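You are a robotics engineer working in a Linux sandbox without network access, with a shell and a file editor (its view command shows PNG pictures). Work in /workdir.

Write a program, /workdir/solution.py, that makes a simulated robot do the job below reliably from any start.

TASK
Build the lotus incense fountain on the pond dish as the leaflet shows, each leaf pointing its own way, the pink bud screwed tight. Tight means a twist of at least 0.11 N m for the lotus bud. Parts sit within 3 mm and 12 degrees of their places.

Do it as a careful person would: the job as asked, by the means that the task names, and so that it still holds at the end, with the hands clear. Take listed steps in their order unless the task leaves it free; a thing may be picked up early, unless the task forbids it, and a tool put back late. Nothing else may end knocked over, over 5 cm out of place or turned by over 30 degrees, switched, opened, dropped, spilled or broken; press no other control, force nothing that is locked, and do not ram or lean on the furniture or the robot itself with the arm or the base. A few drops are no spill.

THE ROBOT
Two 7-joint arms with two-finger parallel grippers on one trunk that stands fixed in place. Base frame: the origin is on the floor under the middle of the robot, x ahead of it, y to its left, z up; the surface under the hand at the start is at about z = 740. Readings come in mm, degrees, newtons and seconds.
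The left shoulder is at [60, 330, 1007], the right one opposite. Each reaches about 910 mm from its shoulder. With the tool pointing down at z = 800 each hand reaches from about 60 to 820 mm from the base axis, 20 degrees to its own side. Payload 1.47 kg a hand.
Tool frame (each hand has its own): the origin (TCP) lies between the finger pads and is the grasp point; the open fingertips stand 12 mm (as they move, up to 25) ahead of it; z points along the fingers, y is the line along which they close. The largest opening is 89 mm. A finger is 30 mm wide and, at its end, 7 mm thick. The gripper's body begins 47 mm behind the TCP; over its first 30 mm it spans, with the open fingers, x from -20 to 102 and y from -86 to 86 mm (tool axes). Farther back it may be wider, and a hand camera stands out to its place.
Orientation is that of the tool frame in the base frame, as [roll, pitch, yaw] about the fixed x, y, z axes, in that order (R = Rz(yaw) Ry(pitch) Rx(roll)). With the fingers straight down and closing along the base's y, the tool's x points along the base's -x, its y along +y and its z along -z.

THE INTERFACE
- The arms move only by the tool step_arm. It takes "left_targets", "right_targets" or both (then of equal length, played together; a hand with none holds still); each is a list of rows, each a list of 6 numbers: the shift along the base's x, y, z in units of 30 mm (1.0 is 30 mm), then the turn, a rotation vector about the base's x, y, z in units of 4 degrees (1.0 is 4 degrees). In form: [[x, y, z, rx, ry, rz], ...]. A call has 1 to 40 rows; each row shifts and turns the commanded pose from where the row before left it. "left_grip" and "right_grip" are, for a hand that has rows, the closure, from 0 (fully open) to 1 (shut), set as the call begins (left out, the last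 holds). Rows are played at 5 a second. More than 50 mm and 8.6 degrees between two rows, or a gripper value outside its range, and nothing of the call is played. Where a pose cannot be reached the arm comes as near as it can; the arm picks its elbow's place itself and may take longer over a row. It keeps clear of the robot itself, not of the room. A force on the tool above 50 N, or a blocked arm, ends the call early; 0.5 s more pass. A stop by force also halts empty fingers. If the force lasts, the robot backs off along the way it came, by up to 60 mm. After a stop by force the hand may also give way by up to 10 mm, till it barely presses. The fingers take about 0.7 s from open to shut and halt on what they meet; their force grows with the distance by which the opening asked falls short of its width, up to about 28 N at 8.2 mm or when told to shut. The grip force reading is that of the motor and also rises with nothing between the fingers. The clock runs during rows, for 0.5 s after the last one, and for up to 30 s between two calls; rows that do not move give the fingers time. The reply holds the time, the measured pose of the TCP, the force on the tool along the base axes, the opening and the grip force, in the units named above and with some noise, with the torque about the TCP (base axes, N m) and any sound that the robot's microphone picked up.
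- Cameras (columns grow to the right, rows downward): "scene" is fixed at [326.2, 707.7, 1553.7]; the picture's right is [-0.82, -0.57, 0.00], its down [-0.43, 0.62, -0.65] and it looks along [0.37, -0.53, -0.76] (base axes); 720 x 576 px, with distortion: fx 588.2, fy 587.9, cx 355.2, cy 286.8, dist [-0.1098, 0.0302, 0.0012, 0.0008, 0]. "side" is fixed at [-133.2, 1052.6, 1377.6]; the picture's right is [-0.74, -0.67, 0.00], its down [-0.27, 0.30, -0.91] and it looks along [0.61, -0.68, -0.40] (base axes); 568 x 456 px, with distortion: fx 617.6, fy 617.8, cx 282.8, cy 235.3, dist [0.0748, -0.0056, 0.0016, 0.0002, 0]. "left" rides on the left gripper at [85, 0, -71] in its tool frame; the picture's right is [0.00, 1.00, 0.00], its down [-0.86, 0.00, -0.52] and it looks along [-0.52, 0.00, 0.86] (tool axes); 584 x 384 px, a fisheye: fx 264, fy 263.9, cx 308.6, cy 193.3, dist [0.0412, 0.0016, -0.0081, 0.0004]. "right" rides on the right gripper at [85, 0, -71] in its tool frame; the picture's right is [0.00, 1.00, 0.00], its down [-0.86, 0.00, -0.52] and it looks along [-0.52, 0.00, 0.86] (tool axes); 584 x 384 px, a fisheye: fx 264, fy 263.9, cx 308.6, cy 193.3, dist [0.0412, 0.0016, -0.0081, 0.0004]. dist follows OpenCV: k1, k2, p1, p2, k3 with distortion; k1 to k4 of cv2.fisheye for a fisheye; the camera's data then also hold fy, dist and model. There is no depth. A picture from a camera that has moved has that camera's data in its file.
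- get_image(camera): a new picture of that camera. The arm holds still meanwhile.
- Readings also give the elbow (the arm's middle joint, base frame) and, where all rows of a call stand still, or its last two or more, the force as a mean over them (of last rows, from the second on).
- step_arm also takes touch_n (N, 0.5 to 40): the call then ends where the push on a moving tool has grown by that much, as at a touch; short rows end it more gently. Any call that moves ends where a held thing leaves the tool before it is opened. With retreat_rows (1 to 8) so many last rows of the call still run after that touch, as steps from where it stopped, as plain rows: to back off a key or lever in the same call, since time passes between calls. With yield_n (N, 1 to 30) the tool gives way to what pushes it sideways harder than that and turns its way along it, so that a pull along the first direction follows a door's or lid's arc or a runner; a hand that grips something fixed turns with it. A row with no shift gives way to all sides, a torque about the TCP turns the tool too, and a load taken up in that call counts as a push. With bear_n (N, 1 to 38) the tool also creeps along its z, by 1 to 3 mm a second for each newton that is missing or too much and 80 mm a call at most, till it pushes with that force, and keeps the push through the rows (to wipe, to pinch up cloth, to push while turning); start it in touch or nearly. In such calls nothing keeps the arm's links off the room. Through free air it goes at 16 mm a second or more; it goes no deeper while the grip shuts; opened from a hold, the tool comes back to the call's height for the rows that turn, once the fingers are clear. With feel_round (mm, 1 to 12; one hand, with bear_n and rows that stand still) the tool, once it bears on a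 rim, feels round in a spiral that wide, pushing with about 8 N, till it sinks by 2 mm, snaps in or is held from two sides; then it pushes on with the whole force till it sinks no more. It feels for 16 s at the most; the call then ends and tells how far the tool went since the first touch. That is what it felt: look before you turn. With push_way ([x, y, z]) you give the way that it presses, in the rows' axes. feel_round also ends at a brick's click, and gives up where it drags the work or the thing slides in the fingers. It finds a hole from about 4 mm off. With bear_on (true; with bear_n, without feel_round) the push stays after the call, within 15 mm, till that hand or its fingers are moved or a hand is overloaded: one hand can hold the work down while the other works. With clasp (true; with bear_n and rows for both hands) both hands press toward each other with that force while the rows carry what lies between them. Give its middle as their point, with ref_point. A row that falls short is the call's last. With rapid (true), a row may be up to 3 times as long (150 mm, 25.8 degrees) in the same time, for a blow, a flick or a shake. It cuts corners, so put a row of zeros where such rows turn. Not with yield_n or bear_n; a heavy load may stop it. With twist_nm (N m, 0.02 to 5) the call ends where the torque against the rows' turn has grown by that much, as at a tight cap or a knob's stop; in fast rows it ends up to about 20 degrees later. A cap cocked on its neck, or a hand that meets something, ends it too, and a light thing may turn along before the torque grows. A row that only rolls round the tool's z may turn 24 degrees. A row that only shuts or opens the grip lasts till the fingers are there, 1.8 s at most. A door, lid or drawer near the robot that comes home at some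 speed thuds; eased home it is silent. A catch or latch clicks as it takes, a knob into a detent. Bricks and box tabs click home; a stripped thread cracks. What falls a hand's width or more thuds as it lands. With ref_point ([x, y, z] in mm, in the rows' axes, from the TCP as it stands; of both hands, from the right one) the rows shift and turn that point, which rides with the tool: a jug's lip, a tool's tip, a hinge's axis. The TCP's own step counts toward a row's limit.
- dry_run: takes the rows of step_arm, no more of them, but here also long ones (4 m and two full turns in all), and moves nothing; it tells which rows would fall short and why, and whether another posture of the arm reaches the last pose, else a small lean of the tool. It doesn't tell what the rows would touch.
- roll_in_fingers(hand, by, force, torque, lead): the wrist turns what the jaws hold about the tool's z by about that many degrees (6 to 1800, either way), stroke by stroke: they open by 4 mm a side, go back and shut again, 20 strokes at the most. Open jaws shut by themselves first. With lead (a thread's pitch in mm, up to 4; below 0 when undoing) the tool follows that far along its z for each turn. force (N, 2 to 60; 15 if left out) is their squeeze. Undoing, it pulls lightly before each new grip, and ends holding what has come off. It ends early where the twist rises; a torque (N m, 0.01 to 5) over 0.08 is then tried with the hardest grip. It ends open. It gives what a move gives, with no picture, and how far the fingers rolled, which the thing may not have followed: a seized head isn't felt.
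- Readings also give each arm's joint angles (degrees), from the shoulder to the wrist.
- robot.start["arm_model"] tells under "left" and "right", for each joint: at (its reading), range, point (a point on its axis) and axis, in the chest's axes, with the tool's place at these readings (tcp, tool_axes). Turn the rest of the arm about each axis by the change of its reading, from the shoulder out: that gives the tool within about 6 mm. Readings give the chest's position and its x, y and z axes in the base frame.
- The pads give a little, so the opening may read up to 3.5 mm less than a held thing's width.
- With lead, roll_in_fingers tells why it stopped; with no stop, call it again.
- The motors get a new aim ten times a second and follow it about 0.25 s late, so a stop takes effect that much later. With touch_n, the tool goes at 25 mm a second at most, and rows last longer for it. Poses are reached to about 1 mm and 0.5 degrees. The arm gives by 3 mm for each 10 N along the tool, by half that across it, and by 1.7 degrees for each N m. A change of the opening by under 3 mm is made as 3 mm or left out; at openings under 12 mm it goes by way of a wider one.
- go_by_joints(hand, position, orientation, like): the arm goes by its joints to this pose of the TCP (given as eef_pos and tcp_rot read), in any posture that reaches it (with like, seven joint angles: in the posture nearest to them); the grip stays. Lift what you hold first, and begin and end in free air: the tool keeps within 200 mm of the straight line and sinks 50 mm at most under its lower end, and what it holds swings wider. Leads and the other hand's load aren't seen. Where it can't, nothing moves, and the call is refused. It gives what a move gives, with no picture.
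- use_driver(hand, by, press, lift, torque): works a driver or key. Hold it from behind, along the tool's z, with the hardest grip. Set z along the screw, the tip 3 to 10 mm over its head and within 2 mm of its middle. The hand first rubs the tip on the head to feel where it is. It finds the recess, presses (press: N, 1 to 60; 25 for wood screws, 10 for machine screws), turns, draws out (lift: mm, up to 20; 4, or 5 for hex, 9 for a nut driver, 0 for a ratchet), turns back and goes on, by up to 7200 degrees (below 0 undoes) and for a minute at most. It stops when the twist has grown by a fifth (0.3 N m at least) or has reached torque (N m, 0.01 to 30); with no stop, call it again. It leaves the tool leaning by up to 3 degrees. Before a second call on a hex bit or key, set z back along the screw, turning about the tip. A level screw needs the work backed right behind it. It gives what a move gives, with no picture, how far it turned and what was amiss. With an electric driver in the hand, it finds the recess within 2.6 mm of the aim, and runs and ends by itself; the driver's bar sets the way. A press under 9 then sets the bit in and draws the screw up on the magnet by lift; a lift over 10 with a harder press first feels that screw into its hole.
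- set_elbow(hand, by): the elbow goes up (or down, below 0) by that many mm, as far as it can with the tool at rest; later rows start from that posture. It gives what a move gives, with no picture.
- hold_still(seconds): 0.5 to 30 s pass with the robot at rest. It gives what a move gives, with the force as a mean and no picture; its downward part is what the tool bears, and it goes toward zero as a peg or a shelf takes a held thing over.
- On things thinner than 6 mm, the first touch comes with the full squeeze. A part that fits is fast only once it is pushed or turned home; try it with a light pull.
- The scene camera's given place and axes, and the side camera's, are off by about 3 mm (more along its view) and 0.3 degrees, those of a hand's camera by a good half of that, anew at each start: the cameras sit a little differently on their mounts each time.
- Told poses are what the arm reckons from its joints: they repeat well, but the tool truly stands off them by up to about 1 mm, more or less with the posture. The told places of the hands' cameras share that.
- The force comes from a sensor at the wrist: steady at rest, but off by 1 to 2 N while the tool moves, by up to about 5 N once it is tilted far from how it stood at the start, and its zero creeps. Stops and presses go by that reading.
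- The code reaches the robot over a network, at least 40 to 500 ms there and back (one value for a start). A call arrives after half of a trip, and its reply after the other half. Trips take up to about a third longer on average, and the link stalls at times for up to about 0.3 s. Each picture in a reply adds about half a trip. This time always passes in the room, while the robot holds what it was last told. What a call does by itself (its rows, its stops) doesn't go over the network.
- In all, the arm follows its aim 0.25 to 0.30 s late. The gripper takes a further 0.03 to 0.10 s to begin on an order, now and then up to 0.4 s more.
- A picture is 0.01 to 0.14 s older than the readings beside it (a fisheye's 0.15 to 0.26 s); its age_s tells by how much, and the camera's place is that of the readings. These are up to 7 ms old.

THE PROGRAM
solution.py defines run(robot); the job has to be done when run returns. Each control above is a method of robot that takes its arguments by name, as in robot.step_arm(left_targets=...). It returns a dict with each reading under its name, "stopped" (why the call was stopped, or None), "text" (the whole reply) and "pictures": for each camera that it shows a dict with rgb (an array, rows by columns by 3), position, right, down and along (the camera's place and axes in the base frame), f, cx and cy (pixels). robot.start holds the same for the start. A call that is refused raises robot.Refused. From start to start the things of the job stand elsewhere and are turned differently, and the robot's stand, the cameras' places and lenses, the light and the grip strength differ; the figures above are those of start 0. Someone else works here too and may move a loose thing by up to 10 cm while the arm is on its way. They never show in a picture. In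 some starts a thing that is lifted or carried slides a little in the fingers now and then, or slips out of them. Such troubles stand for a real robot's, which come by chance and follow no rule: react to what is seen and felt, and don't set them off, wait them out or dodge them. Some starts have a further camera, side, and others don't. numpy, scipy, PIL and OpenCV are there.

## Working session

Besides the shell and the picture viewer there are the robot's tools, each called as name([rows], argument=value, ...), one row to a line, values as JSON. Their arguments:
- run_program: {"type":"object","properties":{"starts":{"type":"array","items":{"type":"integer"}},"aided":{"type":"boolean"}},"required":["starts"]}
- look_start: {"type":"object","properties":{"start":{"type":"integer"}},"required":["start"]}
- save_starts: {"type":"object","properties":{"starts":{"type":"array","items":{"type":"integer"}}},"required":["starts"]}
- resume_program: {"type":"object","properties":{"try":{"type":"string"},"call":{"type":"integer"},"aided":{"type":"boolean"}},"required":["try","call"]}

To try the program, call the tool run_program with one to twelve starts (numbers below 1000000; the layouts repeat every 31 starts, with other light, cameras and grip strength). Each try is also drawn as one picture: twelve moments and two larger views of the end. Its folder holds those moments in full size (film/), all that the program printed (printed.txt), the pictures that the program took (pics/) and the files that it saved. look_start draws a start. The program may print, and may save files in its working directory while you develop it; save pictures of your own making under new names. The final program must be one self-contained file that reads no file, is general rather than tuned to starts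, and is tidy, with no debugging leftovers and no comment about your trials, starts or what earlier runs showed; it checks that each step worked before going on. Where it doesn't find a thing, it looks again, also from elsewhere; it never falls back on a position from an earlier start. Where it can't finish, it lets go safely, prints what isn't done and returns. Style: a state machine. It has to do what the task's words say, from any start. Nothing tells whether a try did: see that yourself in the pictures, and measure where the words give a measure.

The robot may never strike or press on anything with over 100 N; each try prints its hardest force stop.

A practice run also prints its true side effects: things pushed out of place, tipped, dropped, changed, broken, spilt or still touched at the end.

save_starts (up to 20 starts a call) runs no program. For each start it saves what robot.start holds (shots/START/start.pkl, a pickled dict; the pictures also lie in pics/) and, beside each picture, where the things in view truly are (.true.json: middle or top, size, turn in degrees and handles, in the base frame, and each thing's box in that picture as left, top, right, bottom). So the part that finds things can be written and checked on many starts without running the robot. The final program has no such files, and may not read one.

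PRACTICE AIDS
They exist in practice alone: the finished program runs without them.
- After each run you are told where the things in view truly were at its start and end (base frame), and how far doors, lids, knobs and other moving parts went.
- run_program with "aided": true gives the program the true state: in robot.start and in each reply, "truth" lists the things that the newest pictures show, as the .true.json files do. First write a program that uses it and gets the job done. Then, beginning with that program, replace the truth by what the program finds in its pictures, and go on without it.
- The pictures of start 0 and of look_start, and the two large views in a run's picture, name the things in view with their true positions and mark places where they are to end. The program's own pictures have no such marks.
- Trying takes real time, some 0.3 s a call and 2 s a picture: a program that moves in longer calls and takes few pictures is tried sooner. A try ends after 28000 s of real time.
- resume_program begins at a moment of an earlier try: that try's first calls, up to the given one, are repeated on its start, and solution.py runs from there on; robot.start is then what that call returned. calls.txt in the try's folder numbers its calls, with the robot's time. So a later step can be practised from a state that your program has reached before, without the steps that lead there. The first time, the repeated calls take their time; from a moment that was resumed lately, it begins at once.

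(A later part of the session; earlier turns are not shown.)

```bash
cd /workdir && ls . src dev runs && wc -l src/*.py dev/*.py && cat src/00_head.py src/05_const.py src/10_geom.py src/20_view.py src/25_hues.py
```

```text
.:
dev
pics
runs
shots
solution.py
src
start0
tmp

dev:
arm.py
ba.py
ba_leaf.py
base.py
dish.json
e1.py
e2.py
e3.py
e4.py
e5.py
kin.py
lib.py
viz.py

runs:
003_start0
004_start0
005_start4
006_start4
007_start23
007_start4
007_start7

src:
00_head.py
05_const.py
10_geom.py
20_view.py
25_hues.py
30_shapes.py
40_kin.py
50_room.py
60_arm.py
    9 src/00_head.py
    3 src/05_const.py
   91 src/10_geom.py
  200 src/20_view.py
   59 src/25_hues.py
   81 src/30_shapes.py
  111 src/40_kin.py
  165 src/50_room.py
   56 src/60_arm.py
   41 dev/arm.py
   46 dev/ba.py
   35 dev/ba_leaf.py
   41 dev/base.py
   13 dev/e1.py
   27 dev/e2.py
   42 dev/e3.py
   24 dev/e4.py
   42 dev/e5.py
   36 dev/kin.py
   33 dev/lib.py
   40 dev/viz.py
 1195 total
"""Builds the lotus incense fountain on its pond dish."""
import math
from collections import namedtuple

import cv2
import numpy as np
from scipy.ndimage import gaussian_filter1d, maximum_filter1d
from scipy.spatial.transform import Rotation

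TABLE = 740.0


# ---------------------------------------------------------------- geometry

X, Y, Z = np.eye(3)
TOOL_DOWN = np.diag([-1.0, 1.0, -1.0])


def unit(v):
    v = np.asarray(v, float)
    return v / (np.linalg.norm(v, axis=-1, keepdims=True) + 1e-12)


def norm(v):
    return np.linalg.norm(v, axis=-1)


def wrap(degrees):
    return (degrees + 180.0) % 360.0 - 180.0


def bearing(v):
    return math.degrees(math.atan2(v[1], v[0]))


def angle_between(a, b):
    return math.degrees(math.acos(np.clip(unit(a) @ unit(b), -1.0, 1.0)))


def turn(vector):
    """Rotation matrix of a rotation vector in degrees."""
    return Rotation.from_rotvec(vector, degrees=True).as_matrix()


def turn_vector(matrix):
    return Rotation.from_matrix(matrix).as_rotvec(degrees=True)


def turn_onto(a, b):
    """The shortest rotation that takes direction a to direction b."""
    return turn(unit(np.cross(a, b)) * angle_between(a, b))


def attitude(heading, lean):
    """Tool axes with the camera facing `heading`; a positive lean lowers the camera."""
    return turn(Z * heading) @ turn(-Y * lean) @ TOOL_DOWN


def circle(radius, z=0.0, count=48, centre=(0.0, 0.0)):
    a = np.arange(count) * 2 * np.pi / count
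    return np.c_[centre[0] + radius * np.cos(a), centre[1] + radius * np.sin(a), np.full(count, z)]


def ramp(value, zero, one):
    return np.clip((value - zero) / (one - zero), 0.0, 1.0)


class Pose:
    """A rigid transform; `a @ b` chains two, `a(points)` maps points."""

    def __init__(self, p=(0.0, 0.0, 0.0), R=np.eye(3)):
        self.p, self.R = np.array(p, float), np.array(R, float)

    def __call__(self, points):
        return np.asarray(points, float) @ self.R.T + self.p

    def __matmul__(self, other):
        return Pose(self(other.p), self.R @ other.R)

    @staticmethod
    def upright(p, yaw=0.0):
        return Pose(p, turn(Z * yaw))

    @property
    def inverse(self):
        return Pose(-self.R.T @ self.p, self.R.T)

    @property
    def axis(self):
        return self.R[:, 2]

    @property
    def yaw(self):
        return bearing(self.R[:, 0])

    def shifted(self, by):
        return Pose(self.p + by, self.R)

    def turned(self, vector, about):
        R = turn(vector)
        return Pose(R @ (self.p - about) + about, R @ self.R)


# ---------------------------------------------------------------- pictures

def log_colour(rgb):
    """Log red/green, log blue/green and log brightness."""
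    c = np.log(np.maximum(rgb, 0.0) + 6.0)
    return np.stack([c[..., 0] - c[..., 1], c[..., 2] - c[..., 1], c.mean(-1)], -1)


class View:
    """One picture with its lens and its camera's pose; colours are read relative to the table's."""

    def __init__(self, picture, tool=None, gap=None, mount=Pose(), wood=None):
        self.rgb = np.asarray(picture["rgb"], np.float32)
        self.focal = np.array([picture["f"], picture.get("fy", picture["f"])], float)
        self.centre = np.array([picture["cx"], picture["cy"]], float)
        self.dist = np.array(picture.get("dist", np.zeros(5)), float)
        self.fisheye = picture.get("model") == "fisheye"
        u, _, vt = np.linalg.svd(np.array([picture[k] for k in ("right", "down", "along")], float).T)
        self.camera = Pose(picture["position"], u @ vt)
        self.tool, self.gap = tool, gap
        if tool is not None:
            self.camera = self.camera @ mount
        self.wood = self.table_colour() if wood is None else wood

    def table_colour(self):
        grid = np.mgrid[380:720:12, -350:350:12, TABLE:TABLE + 1].reshape(3, -1).T
        uv = self.project(grid)
        return np.median(log_colour(self.sample(uv[self.shows(uv)])), axis=0)

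    def project(self, points):
        q = (np.asarray(points, float) - self.camera.p) @ self.camera.R
        k = self.dist
        if self.fisheye:
            r = np.hypot(q[..., 0], q[..., 1]) + 1e-9
            t = np.minimum(np.arctan2(r, q[..., 2]), 1.6)
            s = t * t
            flat = q[..., :2] * (t * (1 + s * (k[0] + s * (k[1] + s * (k[2] + s * k[3])))) / r)[..., None]
        else:
            a, b = np.moveaxis(np.clip(q[..., :2] / np.maximum(q[..., 2:], 1.0), -1.2, 1.2), -1, 0)
            s = a * a + b * b
            gain = 1 + s * (k[0] + s * (k[1] + s * k[4]))
            flat = np.stack([a * gain + 2 * k[2] * a * b + k[3] * (s + 2 * a * a),
                             b * gain + 2 * k[3] * a * b + k[2] * (s + 2 * b * b)], -1)
        return flat * self.focal + self.centre

    def sample(self, uv, image=None):
        image = self.rgb if image is None else image
        grid = np.asarray(uv, np.float32).reshape(len(uv), -1, 2)
        values = cv2.remap(image, grid, None, cv2.INTER_LINEAR, borderMode=cv2.BORDER_REPLICATE)
        return values.reshape(uv.shape[:-1] + image.shape[2:])

    def colours(self, uv):
        return log_colour(self.sample(uv)) - self.wood

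    def shows(self, uv):
        rows, columns = self.rgb.shape[:2]
        inside = (uv > 2).all(-1) & (uv[..., 0] < columns - 3) & (uv[..., 1] < rows - 3)
        if self.fisheye:
            inside &= (norm((uv - self.centre) / self.focal) < 1.05) & (uv[..., 1] < 0.9 * rows)
        return inside

    def hull(self, points):
        """Outline of a convex solid in the picture: corner indices and their pixels."""
        uv = self.project(points)
        corners = cv2.convexHull(uv.astype(np.float32), returnPoints=False)[:, 0]
        return corners, uv[corners]

    def covers(self, points, uv, margin=2.0):
        """Which pixels lie within the outline of the convex solid spanned by the points."""
        _, outline = self.hull(points)
        side = np.roll(outline, -1, 0) - outline
        outward = unit(np.c_[side[:, 1], -side[:, 0]])
        return (uv @ outward.T - (outline * outward).sum(1)).max(-1) < margin

    def sees(self, points, past_fingers=True):
        """Which points are in the picture and not hidden by the camera's own fingers."""
        uv = self.project(points)
        seen = self.shows(uv)
        if past_fingers and self.tool is not None:
            for block in link_blocks(self.gap):
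                seen &= ~self.covers(self.tool(block), uv)
            eye = self.tool.inverse(self.camera.p)
            ray = self.tool.inverse(points) - eye + 1e-9
            tip, inner = fingertip(self.gap), self.gap / 2
            for side in (-1, 1):
                a = ((-16, side * (inner - 0.7), tip - 40) - eye) / ray
                b = ((16, side * (inner + 11), tip + 1) - eye) / ray
                seen &= np.minimum(a, b).max(-1) > np.minimum(np.maximum(a, b).min(-1), 1)
        return seen


# ---------------------------------------------------------------- fitting shapes to edges

Edges = namedtuple("Edges", "points normals hue")
Fit = namedtuple("Fit", "pose x support")


def solid_edges(view, pose, cloud, hue, spacing=2.5):
    """Points of a convex solid, in its own frame, that lie on its outline in the picture."""
    corners, uv = view.hull(pose(cloud))
    side = np.roll(uv, -1, 0) - uv
    run = np.r_[0, np.cumsum(norm(side))]
    count = int(np.clip(run[-1] / spacing, 12, 160))
    at = (np.arange(count) + 0.5) * run[-1] / count
    i = np.searchsorted(run, at) - 1
    share = ((at - run[i]) / norm(side[i]))[:, None]
    points = cloud[corners[i]] * (1 - share) + cloud[np.roll(corners, -1)[i]] * share
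    return Edges(points, unit(np.c_[side[i, 1], -side[i, 0]]), hue)


def curve_edges(view, pose, points, outward, hue, rounding=0.0):
    """Edge along a row of points; `rounding` is the radius with which the edge is rounded."""
    sight = unit(points - pose.inverse(view.camera.p))
    across = unit(np.cross(np.gradient(points, axis=0), sight))
    across *= np.sign((across * outward).sum(1))[:, None]
    points = points + rounding * across
    return Edges(points, unit(view.project(pose(points + 0.1 * across)) - view.project(pose(points))), hue)


def keep(edges, which):
    return Edges(edges.points[which], edges.normals[which], edges.hue)


def edge_strength(view, uv, edges, offsets):
    """How much each place along the normals looks like the border of a patch of that hue."""
    rgb = view.sample(uv[:, None] + edges.normals[:, None] * offsets[:, None])
    slope = gaussian_filter1d(rgb, 1.6, axis=1, order=1, mode="nearest")
    colour = log_colour(gaussian_filter1d(rgb, 1.6, axis=1, mode="nearest")) - view.wood
    grey = slope.mean(-1, keepdims=True)
    strength = norm(grey + 2.5 * (slope - grey))
    likeness = np.ones_like(strength)
    if edges.hue is not None:
        share = np.pad(edges.hue(*np.moveaxis(colour, -1, 0)), ((0, 0), (4, 4)), mode="edge")
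        likeness = (0.15 + 0.85 * share[:, :-8]) * (1.0 - 0.7 * share[:, 8:])
    return strength, likeness


def edge_peaks(strength, offsets):
    """Local maxima of the strength, and their places to a fraction of a pixel."""
    before, here, after = strength[:, :-2], strength[:, 1:-1], strength[:, 2:]
    is_peak = (here > before) & (here >= after)
    is_peak &= here > 0.5 * maximum_filter1d(strength, 13, axis=1)[:, 1:-1]
    shift = np.clip(0.5 * (after - before) / np.maximum(2 * here - before - after, 1e-6), -0.5, 0.5)
    places = offsets[1:-1] + shift * (offsets[1] - offsets[0])
    return np.pad(is_peak, ((0, 0), (1, 1))), np.pad(places, ((0, 0), (1, 1)))


def fit_shape(views, place, shape, spread, reaches=(12, 5, 3), past_fingers=True):
    """Finds the parameters x for which `shape`, put at `place(x, view)`, matches the pictures.

    `spread` is the expected size of each parameter. The support is the share of the outline
    that has an edge within a pixel or so.
    """
    spread = np.asarray(spread, float)
    x = np.zeros(len(spread))
    trials = np.random.default_rng(0).normal(size=(1500, len(x))) * np.linspace(0, 1.4, 1500)[:, None]
    support = 0.0
    for reach in reaches:
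        offsets = np.arange(-reach - 2, reach + 2.1, 0.5)
        slopes, scores, peaks, places = [], [], [], []
        for view in views:
            pose = place(x * spread, view)
            nudged = [place((x + 0.01 * e) * spread, view) for e in np.eye(len(x))]
            for edges in shape(view, pose):
                edges = keep(edges, view.sees(pose(edges.points), past_fingers))
                if len(edges.points) == 0:
                    continue
                uv = view.project(pose(edges.points))
                moved = np.stack([view.project(p(edges.points)) - uv for p in nudged], 1)
                strength, likeness = edge_strength(view, uv, edges, offsets)
                is_peak, place_of_peak = edge_peaks(strength, offsets)
                slopes.append(100 * (moved * edges.normals[:, None]).sum(-1))
                scores.append(likeness * strength ** 2 / (strength ** 2 + 25.0))
                peaks.append(is_peak)
                places.append(place_of_peak)
        if sum(map(len, slopes)) < 10:
            return Fit(place(x * spread, views[0]), x * spread, 0.0)
        slopes, scores, peaks, places = map(np.concatenate, (slopes, scores, peaks, places))
        rows = np.arange(len(slopes))
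        step = np.zeros(len(x))
        if reach > 6:
            blurred = maximum_filter1d(scores, 5, axis=1)
            blurred[:, [0, -1]] = 0.0
            for scale in (1.0, 0.35):
                tried = step + scale * trials
                columns = np.clip(np.rint((tried @ slopes.T - offsets[0]) * 2), 0, len(offsets) - 1)
                merit = blurred[rows, columns.astype(int)].mean(1) - 0.004 * ((x + tried) ** 2).sum(1)
                step = tried[merit.argmax()]
        for width in (2.5, 1.8, 1.3, 1.0) if reach > 3 else (1.2, 0.9, 0.7, 0.7):
            miss = places - (slopes @ step)[:, None]
            votes = peaks * scores * np.exp(-0.5 * (miss / width) ** 2)
            best = votes.argmax(1)
            weight = votes[rows, best]
            step = np.linalg.solve(slopes.T * weight @ slopes + 0.5 * np.eye(len(x)),
                                   slopes.T @ (weight * places[rows, best]) - 0.5 * x)
        x = x + step
        support = float(np.mean((np.abs(miss[rows, best]) < 1.3) & ((peaks * scores)[rows, best] > 0.16)))
    return Fit(place(x * spread, views[0]), x * spread, support)


# ---------------------------------------------------------------- colours
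# Each takes log red/green, log blue/green and log brightness relative to the table top.

def wooden(a, b, light):
    return ramp(np.abs(a), 0.11, 0.07) * ramp(np.abs(b + 0.04), 0.2, 0.14) * ramp(light, -1.3, -1.0)


def dark(a, b, light):
    return ramp(light, -0.3, -0.7)


def red(a, b, light):
    return ramp(a, 0.18, 0.42) * ramp(b, -0.35, -0.15) * ramp(light, 0.15, -0.15)


def black(a, b, light):
    return ramp(light, -0.2, -0.6) * ramp(np.abs(a + 0.08), 0.3, 0.17) * ramp(np.abs(b - 0.2), 0.3, 0.17)


def blue(a, b, light):
    return ramp(b, 0.38, 0.58) * ramp(a + b, -0.15, 0.05)


def green(a, b, light):
    return ramp(a, -0.22, -0.42) * ramp(b, 0.2, 0.0)


def lime(a, b, light):
    return ramp(a, -0.1, -0.24) * ramp(a, -0.6, -0.47) * ramp(b, -0.05, -0.25)


def yellow(a, b, light):
    return ramp(b, -0.25, -0.6) * ramp(np.abs(a - 0.14), 0.33, 0.2)


def white(a, b, light):
    return ramp(np.abs(b - 0.31), 0.2, 0.1) * ramp(np.abs(a + 0.14), 0.13, 0.07) * ramp(light, -0.45, 0.0)


def pink(a, b, light):
    return ramp(a, -0.06, 0.08) * ramp(b, 0.12, 0.26) * ramp(light - 0.5 * a, -0.6, -0.35)


def teal(a, b, light):
    return ramp(a, -0.25, -0.5) * ramp(b, 0.08, 0.2) * ramp(a + b, 0.05, -0.15)


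def brass(a, b, light):
    return ramp(b, -0.1, -0.4) * ramp(a, -0.3, -0.1)


def pink_or_lime(a, b, light):
    return np.maximum(pink(a, b, light), ramp(a, -0.1, -0.24) * ramp(b, 0.1, -0.1))


def not_teal(a, b, light):
    return 1.0 - teal(a, b, light)
```

```bash
cd /workdir && cat src/30_shapes.py src/40_kin.py
```

```text
# ---------------------------------------------------------------- the shapes of the kit
# A part's frame has its origin in the middle of its underside, on the axis of its hole, and z up.

def finger_shape(view, pose):
    inner, tip = view.gap / 2 + FP[0], fingertip(view.gap) + FP[1]
    lines = [((11, inner, tip), (-11, inner, tip), (0, -1, 1), 12),
             ((-15+FP[2], inner, tip - 4), (-15+FP[2], inner, tip - 30), (-1, -1, 0), 14),
             ((14.2+FP[3], inner + 2, tip - 0.8), (14.2+FP[3], inner + 5, tip - 0.8), (1, 0, 1), 6),
             ((15, inner + 6.5+FP[4], tip - 3), (15, inner + 6.5+FP[4], tip - 9), (1, 1, 0), 6)]
    return [curve_edges(view, pose, np.linspace(a, b, count) * mirror, np.multiply(outward, mirror), dark)
            for a, b, outward, count in lines for mirror in ((1, 1, 1), (1, -1, 1))]
FP=np.zeros(5)

def camera_mount(views):
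    """How a hand's camera really sits, from where its pictures show the fingers."""
    def place(x, view):
        return view.camera @ Pose(x[:3], turn(x[3:])).inverse @ view.camera.inverse @ view.tool
    fit = fit_shape(views, place, finger_shape, [1.3, 1.3, 2.5, 0.15, 0.15, 0.15], past_fingers=False)
    return Pose(fit.x[:3], turn(fit.x[3:]))


def lathe(profile, centre=(0.0, 0.0)):
    return np.vstack([circle(radius, z, 64, centre) for radius, z in profile])


def balls(*spheres):
    """Points on spheres (x, y, z, radius), which together span one convex solid."""
    k = np.arange(150)
    z = 1 - (2 * k + 1) / 150
    surface = np.c_[np.sqrt(1 - z * z) * np.cos(2.39996 * k), np.sqrt(1 - z * z) * np.sin(2.39996 * k), z]
    return np.vstack([np.array(sphere[:3]) + sphere[3] * surface for sphere in spheres])


class Solids:
    """A shape made of convex solids, each given as (points, hue); calling it gives its outline."""

    def __init__(self, *solids):
        self.solids = solids
        self.points = np.vstack([cloud for cloud, _ in solids])

    def __call__(self, view, pose):
        outline = []
        for cloud, hue in self.solids:
            edges = solid_edges(view, pose, cloud, hue)
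            for other, _ in self.solids:
                if other is not cloud and len(edges.points):
                    edges = keep(edges, ~view.covers(pose(other), view.project(pose(edges.points)), 1.0))
            outline.append(edges)
        return outline


class Leaf:
    """A scalloped blade that points along x, with an upright hub that has a square hole."""

    def __init__(self, radius, middle, rim_height, hue, P):
        def rim(a):
            r = radius * (1 + P['A'] * np.exp(-(a / P['w']) ** 2) - P['B'] * np.abs(np.sin(5.5 * a)))
            return np.c_[middle + r * np.cos(a), r * np.sin(a), rim_height + P['zt']*np.exp(-(a / P['wz']) ** 2)+P['zc']*np.cos(a)]
        self.P=P
        self.rim = rim(np.linspace(-np.pi, np.pi, 132, endpoint=False) + np.pi / 132)
        self.outward = unit(self.rim - (middle, 0, rim_height))
        self.hub = lathe([(P['hr'], 7), (P['hr'], P['hh']-P['hc']), (P['hr']-P['hc'], P['hh'])])
        self.crown = circle(P['cr'], P['hh']-.3)
        side = np.linspace((P['hole'], -2.5, P['hh']), (P['hole'], 2.5, P['hh']), 5)
        self.hole = [side @ turn(Z * angle) for angle in (0, 90, 180, 270)]
        self.hue = hue
        self.solids = [(self.rim, hue), (self.hub, hue)]
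        self.points = np.vstack([self.rim, self.hub, circle(0.6 * radius, centre=(middle, 0))])

    def __call__(self, view, pose):
        sight = unit(pose.inverse(view.camera.p) - 27 * Z)
        rim = curve_edges(view, pose, self.rim, self.outward, self.hue, self.P['round'])
        crown = curve_edges(view, pose, self.crown, self.crown * (1, 1, 0), None)
        hub = solid_edges(view, pose, self.hub, None)
        outline = [keep(rim, ~view.covers(pose(self.hub), view.project(pose(rim.points)))),
                   keep(hub, hub.points[:, 2] > 10), keep(crown, self.crown[:, :2] @ sight[:2] > 1)]
        if sight[2] > 0.5:
            outline += [curve_edges(view, pose, side, side * (1, 1, 0), None) for side in self.hole]
        return outline


# ---------------------------------------------------------------- the robot's body

FULL_GAP = 89.0
CAMERA = Pose((85.3, -0.2, -70.76), turn(-Y * 31.13) @ turn(Z * 90))


def fingertip(gap):
    """How far the fingertips stand ahead of the TCP at this opening."""
    return math.sqrt(55.0 ** 2 - (gap / 2 - 8.9) ** 2) - 30.5


def knuckle(gap):
    """The outermost point (y, z) of a finger's linkage."""
    return 56 + 0.35 * gap, fingertip(gap) - 62 - 0.2 * gap


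def link_blocks(gap):
    """Corners, in the tool frame, of two convex blocks that hold the fingers' linkages."""
    tip, inner = fingertip(gap), gap / 2
    outline = [(inner + 2, tip - 38), (inner + 20, tip - 34), knuckle(gap), (50, -85), (13, -60)]
    return [np.array([(x, side * y, z) for x in (-15.0, 15.0) for y, z in outline]) for side in (-1, 1)]


def lattice(low, high, spacing=13.0):
    """Points on the surface of a box."""
    axes = [np.linspace(a, b, int(math.ceil(abs(b - a) / spacing)) + 1) for a, b in zip(low, high)]
    points = np.stack(np.meshgrid(*axes, indexing="ij"), -1).reshape(-1, 3)
    return points[(np.isclose(points, low) | np.isclose(points, high)).any(1)]


def hand_points(gap):
    """Points on the surface of the hand and its camera, in the tool frame."""
    tip, inner = fingertip(gap), gap / 2
    link = np.linspace((0, inner + 18, tip - 36), (0, *knuckle(gap)), 6)
    finger = np.vstack([lattice((-14.5, inner, tip - 12), (14.5, inner + 7, tip - 0.7), 8),
                        lattice((-15, inner, tip - 38), (15, inner + 12, tip - 12)),
                        link - 9 * X, link + 9 * X])
    return np.vstack([finger, finger * (1, -1, 1),
                      lattice((-26, -52, -90), (26, 52, -50)), lattice((-36, -50, -160), (36, 50, -100), 16),
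                      lattice((-54, -16, -117), (-40, 16, -80)), np.linspace((45, 0, -115), (78, 0, -95), 4),
                      CAMERA(lattice((-14, -14, -26), (14, 14, 0)))])


class Chain:
    """Kinematics of one arm, for many poses at once; angles in degrees."""

    def __init__(self, start, side):
        model = start["arm_model"][side]
        chest = Pose(start["chest position"], np.array(start["chest axes"], float).T)
        self.zero = np.array(model["at"], float)
        self.low, self.high = np.array(model["range"], float).T
        self.points, self.axes = chest(model["point"]), unit(np.array(model["axis"]) @ chest.R.T)
        self.tool = chest @ Pose(model["tcp"], np.array(model["tool_axes"], float).T)
        self.shoulder = self.points[0]

    def forward(self, q):
        """Tool positions, tool axes, and each joint's point and axis."""
        R, shift = np.tile(np.eye(3), (len(q), 1, 1)), np.zeros((len(q), 3))
        points, axes = [], []
        for point, axis, angle in zip(self.points, self.axes, np.radians(q - self.zero).T):
            points.append(R @ point + shift)
            axes.append(R @ axis)
            K = np.cross(np.eye(3), axis)
            R = R @ (np.eye(3) + np.sin(angle)[:, None, None] * K + (1 - np.cos(angle))[:, None, None] * (K @ K))
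            shift = points[-1] - R @ point
        return R @ self.tool.p + shift, R @ self.tool.R, np.stack(points, 1), np.stack(axes, 1)

    def first_guess(self, p, R):
        wrist = p - 247 * R[:, :, 2] - self.shoulder
        q = np.tile([0.0, 15, 0, 95, 0, 70, 0], (len(p), 1))
        q[:, 0] = np.degrees(np.arctan2(wrist[:, 1], wrist[:, 0])) * np.sign(self.axes[0, 2])
        _, now, _, axes = self.forward(q)
        x, z, z_now = R[:, :, 0], R[:, :, 2], now[:, :, 2]
        x = x - (z + z_now) * ((x * z_now).sum(1) / (1 + (z * z_now).sum(1)))[:, None]
        q[:, 6] = np.degrees(np.arctan2((np.cross(now[:, :, 0], x) * axes[:, 6]).sum(1), (now[:, :, 0] * x).sum(1)))
        return q

    def inverse(self, poses):
        """Elbow-up postures for the tool poses, and how awkward each is (infinite if out of reach)."""
        p, R = np.array([t.p for t in poses]), np.array([t.R for t in poses])
        q = self.first_guess(p, R)
        miss = np.ones(len(p))
        for _ in range(25):
            busy = np.flatnonzero(miss > 3e-4)
            if len(busy) == 0:
                break
            at, facing, points, axes = self.forward(q[busy])
            error = np.c_[(p[busy] - at) / 300, Rotation.from_matrix(R[busy] @ facing.transpose(0, 2, 1)).as_rotvec()]
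            J = np.concatenate([np.cross(axes, at[:, None] - points) / 300, axes], 2)
            J[:, 2] = 0
            step = np.degrees(J @ np.linalg.solve(J.transpose(0, 2, 1) @ J + 1e-3 * np.eye(6), error[..., None]))[..., 0]
            q[busy] += step * np.minimum(1, 20 / (np.abs(step).max(1, keepdims=True) + 1e-9))
            q[:, 3], q[:, 6] = np.maximum(q[:, 3], 32), wrap(q[:, 6])
            miss[busy] = norm(error)
        spare = np.minimum(q - self.low, self.high - q).min(1)
        strain = (3 * ramp(q[:, 3], 62, 32) ** 2 + 2 * ramp(q[:, 3], 140, 170) + 2 * ramp(spare, 35, 8)
                  + 2 * ramp(np.abs(q[:, 4]), 55, 130) + ramp(q[:, 5], 15, -10) + ramp(q[:, 5], 110, 150))
        return q, np.where((miss < 2e-3) & (spare > 8), strain, np.inf)

    def links(self, q):
        """Centres of balls of LINK_RADIUS that hold the wrist, the forearm and the elbow."""
        p, R, points, axes = self.forward(q)
        wrist, elbow = points[:, 5], points[:, 3]
        back = axes[:, 4] * np.sign(((elbow - wrist) * axes[:, 4]).sum(1))[:, None]
        return np.stack([p - 205 * R[:, :, 2], p - 255 * R[:, :, 2], elbow]
                        + [wrist + d * back for d in range(0, 341, 48)], 1)


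LINK_RADIUS = 62.0
```

```bash
cd /workdir && cat src/50_room.py src/60_arm.py
```

```text
# ---------------------------------------------------------------- the table from above

CELL = 2.5
GRID = np.moveaxis(np.mgrid[100:1250:CELL, -950:1000:CELL], 0, -1)
MARGINS = (3.0, 8.0, 16.0, 30.0)
WALL_HEIGHT = 2000.0
LEAFLET_HEIGHT = 275.0


def cell_of(points):
    index = np.rint((np.asarray(points)[..., :2] - GRID[0, 0]) / CELL).astype(int)
    return np.clip(index[..., 0], 0, GRID.shape[0] - 1), np.clip(index[..., 1], 0, GRID.shape[1] - 1)


def disc_kernel(radius):
    size = 2 * int(round(radius / CELL)) + 1
    return cv2.getStructuringElement(cv2.MORPH_ELLIPSE, (size, size))


def hue_picture(view, hue):
    colours = log_colour(cv2.GaussianBlur(view.rgb, (0, 0), 0.7)) - view.wood
    return hue(*np.moveaxis(colours, -1, 0)).astype(np.float32)


def patch_sizes(mask):
    """For each pixel of the mask, the number of pixels in the patch that it belongs to."""
    _, labels, stats, _ = cv2.connectedComponentsWithStats(mask.astype(np.uint8))
    return stats[labels, cv2.CC_STAT_AREA] * mask


def sightings(views, hue, radius, height, where):
    """Places, best first, at which the views show a patch of this hue and size at this height."""
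    inner = disc_kernel(0.85 * radius).astype(np.float32)
    ring = disc_kernel(1.25 * radius + 16).astype(np.float32)
    cv2.circle(ring, (len(ring) // 2,) * 2, int((1.25 * radius + 6) / CELL), 0, -1)
    total, weights = np.zeros(GRID.shape[:2]), np.full(GRID.shape[:2], 0.2)
    plane = np.dstack([GRID, np.full(GRID.shape[:2], TABLE + height)])
    for view in views:
        uv = view.project(plane)
        seen = view.sees(plane)
        share = view.sample(uv, hue_picture(view, hue)) * seen
        match = cv2.filter2D(share, -1, inner / inner.sum()) - 1.5 * cv2.filter2D(share, -1, ring / ring.sum())
        match[patch_sizes(share > 0.4) * CELL ** 2 > 3 * np.pi * (radius + 4) ** 2] = 0
        weight = seen * np.minimum(view.focal[0] / norm(plane - view.camera.p), 1.0)
        total += weight * np.maximum(match, 0)
        weights += weight
    score = total / weights * where
    found = []
    while len(found) < 4 and score.max() > 0.14:
        best = np.unravel_index(score.argmax(), score.shape)
        found.append((plane[best], score[best]))
        score[norm(GRID - GRID[best]) < 2 * radius + 15] = 0
    return found


def carve(views):
    """Height of whatever stands on the table: a place is empty where a view sees wood through it."""
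    wood = [cv2.morphologyEx(hue_picture(v, wooden), cv2.MORPH_CLOSE, np.ones((3, 3))) for v in views]
    wood = [np.float32(patch_sizes(cv2.morphologyEx(w, cv2.MORPH_OPEN, np.ones((5, 5))) > 0.5) > 4000) for w in wood]
    coarse = GRID[::2, ::2]
    heights = np.full(coarse.shape[:2], WALL_HEIGHT, np.float32)
    for height in (90, 60, 45, 30, 20, 10, 0):
        plane = np.dstack([coarse, np.full(coarse.shape[:2], TABLE + height)])
        for view, picture in zip(views, wood):
            uv = view.project(plane)
            heights[view.shows(uv) & (view.sample(uv, picture) > 0.5)] = height
    return cv2.resize(cv2.medianBlur(heights, 3), GRID.shape[1::-1], interpolation=cv2.INTER_NEAREST)


def map_surroundings(views):
    """The heights of the things on the table and of the walls, and where the table top is bare."""
    heights = carve(views)
    sizes = patch_sizes(heights == 0)
    bare = sizes == sizes.max()
    x, y = GRID[..., 0], GRID[..., 1]
    bare_before = np.maximum.accumulate(np.where(bare, x, -np.inf), axis=0)
    leaning_card = np.minimum(15 + 1.8 * (x - bare_before), LEAFLET_HEIGHT)
    heights = np.where(np.isfinite(bare_before), np.minimum(heights, leaning_card), 0)
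    heights[(x > np.percentile(x[bare], 99.8)) | (y < np.percentile(y[bare], 0.2))] = WALL_HEIGHT
    return heights.astype(np.float32), bare


class Room:
    """What a hand has to keep clear of: a height map, upright cylinders (x, y, radius, top) and balls."""

    def __init__(self, heights, cylinders, balls):
        heights = heights.copy()
        for x, y, radius, top in cylinders:
            near = norm(GRID - (x, y)) <= radius
            heights[near] = np.maximum(heights[near], top - TABLE)
        grown = [cv2.dilate(heights, disc_kernel(margin)) for margin in MARGINS]
        self.floors = [TABLE + g + 0.6 * margin * (g > 0) for g, margin in zip(grown, MARGINS)]
        wider = cv2.dilate(grown[-1], disc_kernel(22))
        widest = cv2.dilate(wider, disc_kernel(15))
        self.link_floor = TABLE + np.maximum.reduce([grown[-1] + LINK_RADIUS, wider + 50, widest + 25])
        self.balls = balls

    def crowding(self, points):
        """For each set of points, 0 if it has plenty of room, more if less, and infinite if it collides."""
        cells = cell_of(points)
        tight = np.array([(points[..., 2] < floor[cells]).any(-1) for floor in self.floors])
        cost = np.where(tight[0], np.inf, np.array([3.0, 1.2, 0.4]) @ tight[1:])
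        return np.where(self.meets_balls(points[:, ::7], 30), np.inf, cost)

    def meets_balls(self, points, radius):
        return (norm(points[:, :, None] - self.balls[:, :3]) < self.balls[:, 3] + radius).any((1, 2))

    def links_collide(self, links):
        return (links[..., 2] < self.link_floor[cell_of(links)]).any(-1) | self.meets_balls(links, LINK_RADIUS + 20)

    def rate(self, chain, poses, shape):
        """Postures for the tool poses and their costs; `shape` holds the hand's points in the tool frame."""
        q, cost = chain.inverse(poses)
        good = np.flatnonzero(np.isfinite(cost))
        if len(good):
            cost[good] += self.crowding(np.array([poses[i](shape) for i in good]))
            cost[good[self.links_collide(chain.links(q[good]))]] = np.inf
        return q, cost

    def rate_swing(self, chain, start, end, shape):
        """Cost of going from one posture straight to another."""
        q = np.linspace(start, end, int(np.abs((end - start) * (3, 3, 2, 2, 1, 1, 0.5)).max() / 3) + 4)[1:-1]
        p, R, _, _ = chain.forward(q)
        if self.links_collide(chain.links(q)).any():
            return np.inf
        return self.crowding(shape @ R.transpose(0, 2, 1) + p[:, None]).max()


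def raised(chain, pose, height):
    """The tool pose lifted to this height, and drawn toward the shoulder if the arm needs that."""
    inward = unit((chain.shoulder - pose.p) * (1, 1, 0))
    poses = [pose.shifted(Z * max(height - pose.p[2], 0) + inward * d) for d in range(0, 161, 20)]
    q, strain = chain.inverse(poses)
    best = int(np.argmin(strain + 0.5 * np.arange(len(poses))))
    return [(poses[best], q[best])] if np.isfinite(strain[best]) else []


def routes(room, arm, goal, joints, shape):
    """Clear ways to the goal, best first, each a list of (tool pose, posture)."""
    ways = [[]]
    for height in (870.0, 990.0, 1060.0):
        up, over = raised(arm.chain, arm.pose, height), raised(arm.chain, goal, height)
        ways += [up, over, up + over]
    folded = np.array([arm.joints, joints])
    folded[:, 0] = [arm.joints[0] + arm.joints[2], joints[0]]
    folded[:, 1:6] = (-15, 0, 120, 0, 70)
    p, R, _, _ = arm.chain.forward(folded)
    ways.append(up + [(Pose(*pose), q) for *pose, q in zip(p, R, folded)] + over)
    rated = []
    for way in ways:
        way = way + [(goal, joints)]
        stops = [arm.joints] + [q for _, q in way]
        cost = max(room.rate_swing(arm.chain, a, b, shape) for a, b in zip(stops, stops[1:]))
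        if np.isfinite(cost):
            rated.append((cost + 0.25 * len(way) + np.abs(np.diff(stops, axis=0)).sum() / 1000, way))
    return [way for _, way in sorted(rated, key=lambda pair: pair[0])]


def viewpoint(target, heading, lean, elevation, distance):
    """Tool pose from which the hand's camera sees the target from this elevation and distance."""
    R = attitude(heading, lean)
    sight = turn(Z * heading) @ turn(Y * elevation) @ X
    return Pose(target - distance * sight - R @ CAMERA.p, R)


# ---------------------------------------------------------------- moving an arm

class Setback(Exception):
    """A step did not work out; the state machine recovers and tries again."""


class Arm:
    """One arm, with its last readings and the pose that it is aiming at."""

    def __init__(self, robot, side):
        self.robot, self.side = robot, side
        self.chain = Chain(robot.start, side)
        self.mount, self.wood = Pose(), None
        self.note(robot.start)
        self.aim = self.pose

    def note(self, reply):
        def read(name):
            return np.array(reply[f"{self.side}_{name}"], float)
        self.pose = Pose(read("eef_pos"), Rotation.from_euler("xyz", read("tcp_rot"), degrees=True).as_matrix())
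        self.joints, self.gap = read("joint angles"), float(read("finger_gap"))
        self.force, self.torque = read("force"), read("ft_torque")
        self.reply = reply
        if reply["stopped"]:
            self.aim = self.pose
        return reply["stopped"]

    def play(self, poses, gap=None, **options):
        """Runs through the poses, one a row; returns why the arm stopped early, if it did."""
        if gap is not None:
            options[f"{self.side}_grip"] = float(np.clip(1 - gap / FULL_GAP, 0, 1))
        for first in range(0, len(poses), 40):
            rows = []
            for pose in poses[first:first + 40]:
                rows.append(np.r_[(pose.p - self.aim.p) / 30, turn_vector(pose.R @ self.aim.R.T) / 4].tolist())
                self.aim = pose
            stopped = self.note(self.robot.step_arm(**{f"{self.side}_targets": rows}, **options))
            if stopped:
                return stopped
        return None

    def line(self, goal, stride=30.0, start=None):
        start = start or self.aim
        shift, swing = goal.p - start.p, turn_vector(goal.R @ start.R.T)
        count = max(1, math.ceil(norm(shift) / stride), math.ceil(norm(swing) / 7.5))
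        return [Pose(start.p + shift * s, turn(swing * s) @ start.R) for s in np.arange(1, count + 1) / count]

    def swing(self, pose, joints):
        """Goes by the joints to the pose, in the given posture."""
        angles = Rotation.from_matrix(pose.R).as_euler("xyz", degrees=True)
        reply = self.robot.go_by_joints(hand=self.side, position=pose.p.tolist(), orientation=angles.tolist(),
                                        like=np.asarray(joints).tolist())
        self.aim = pose
        return self.note(reply)
```

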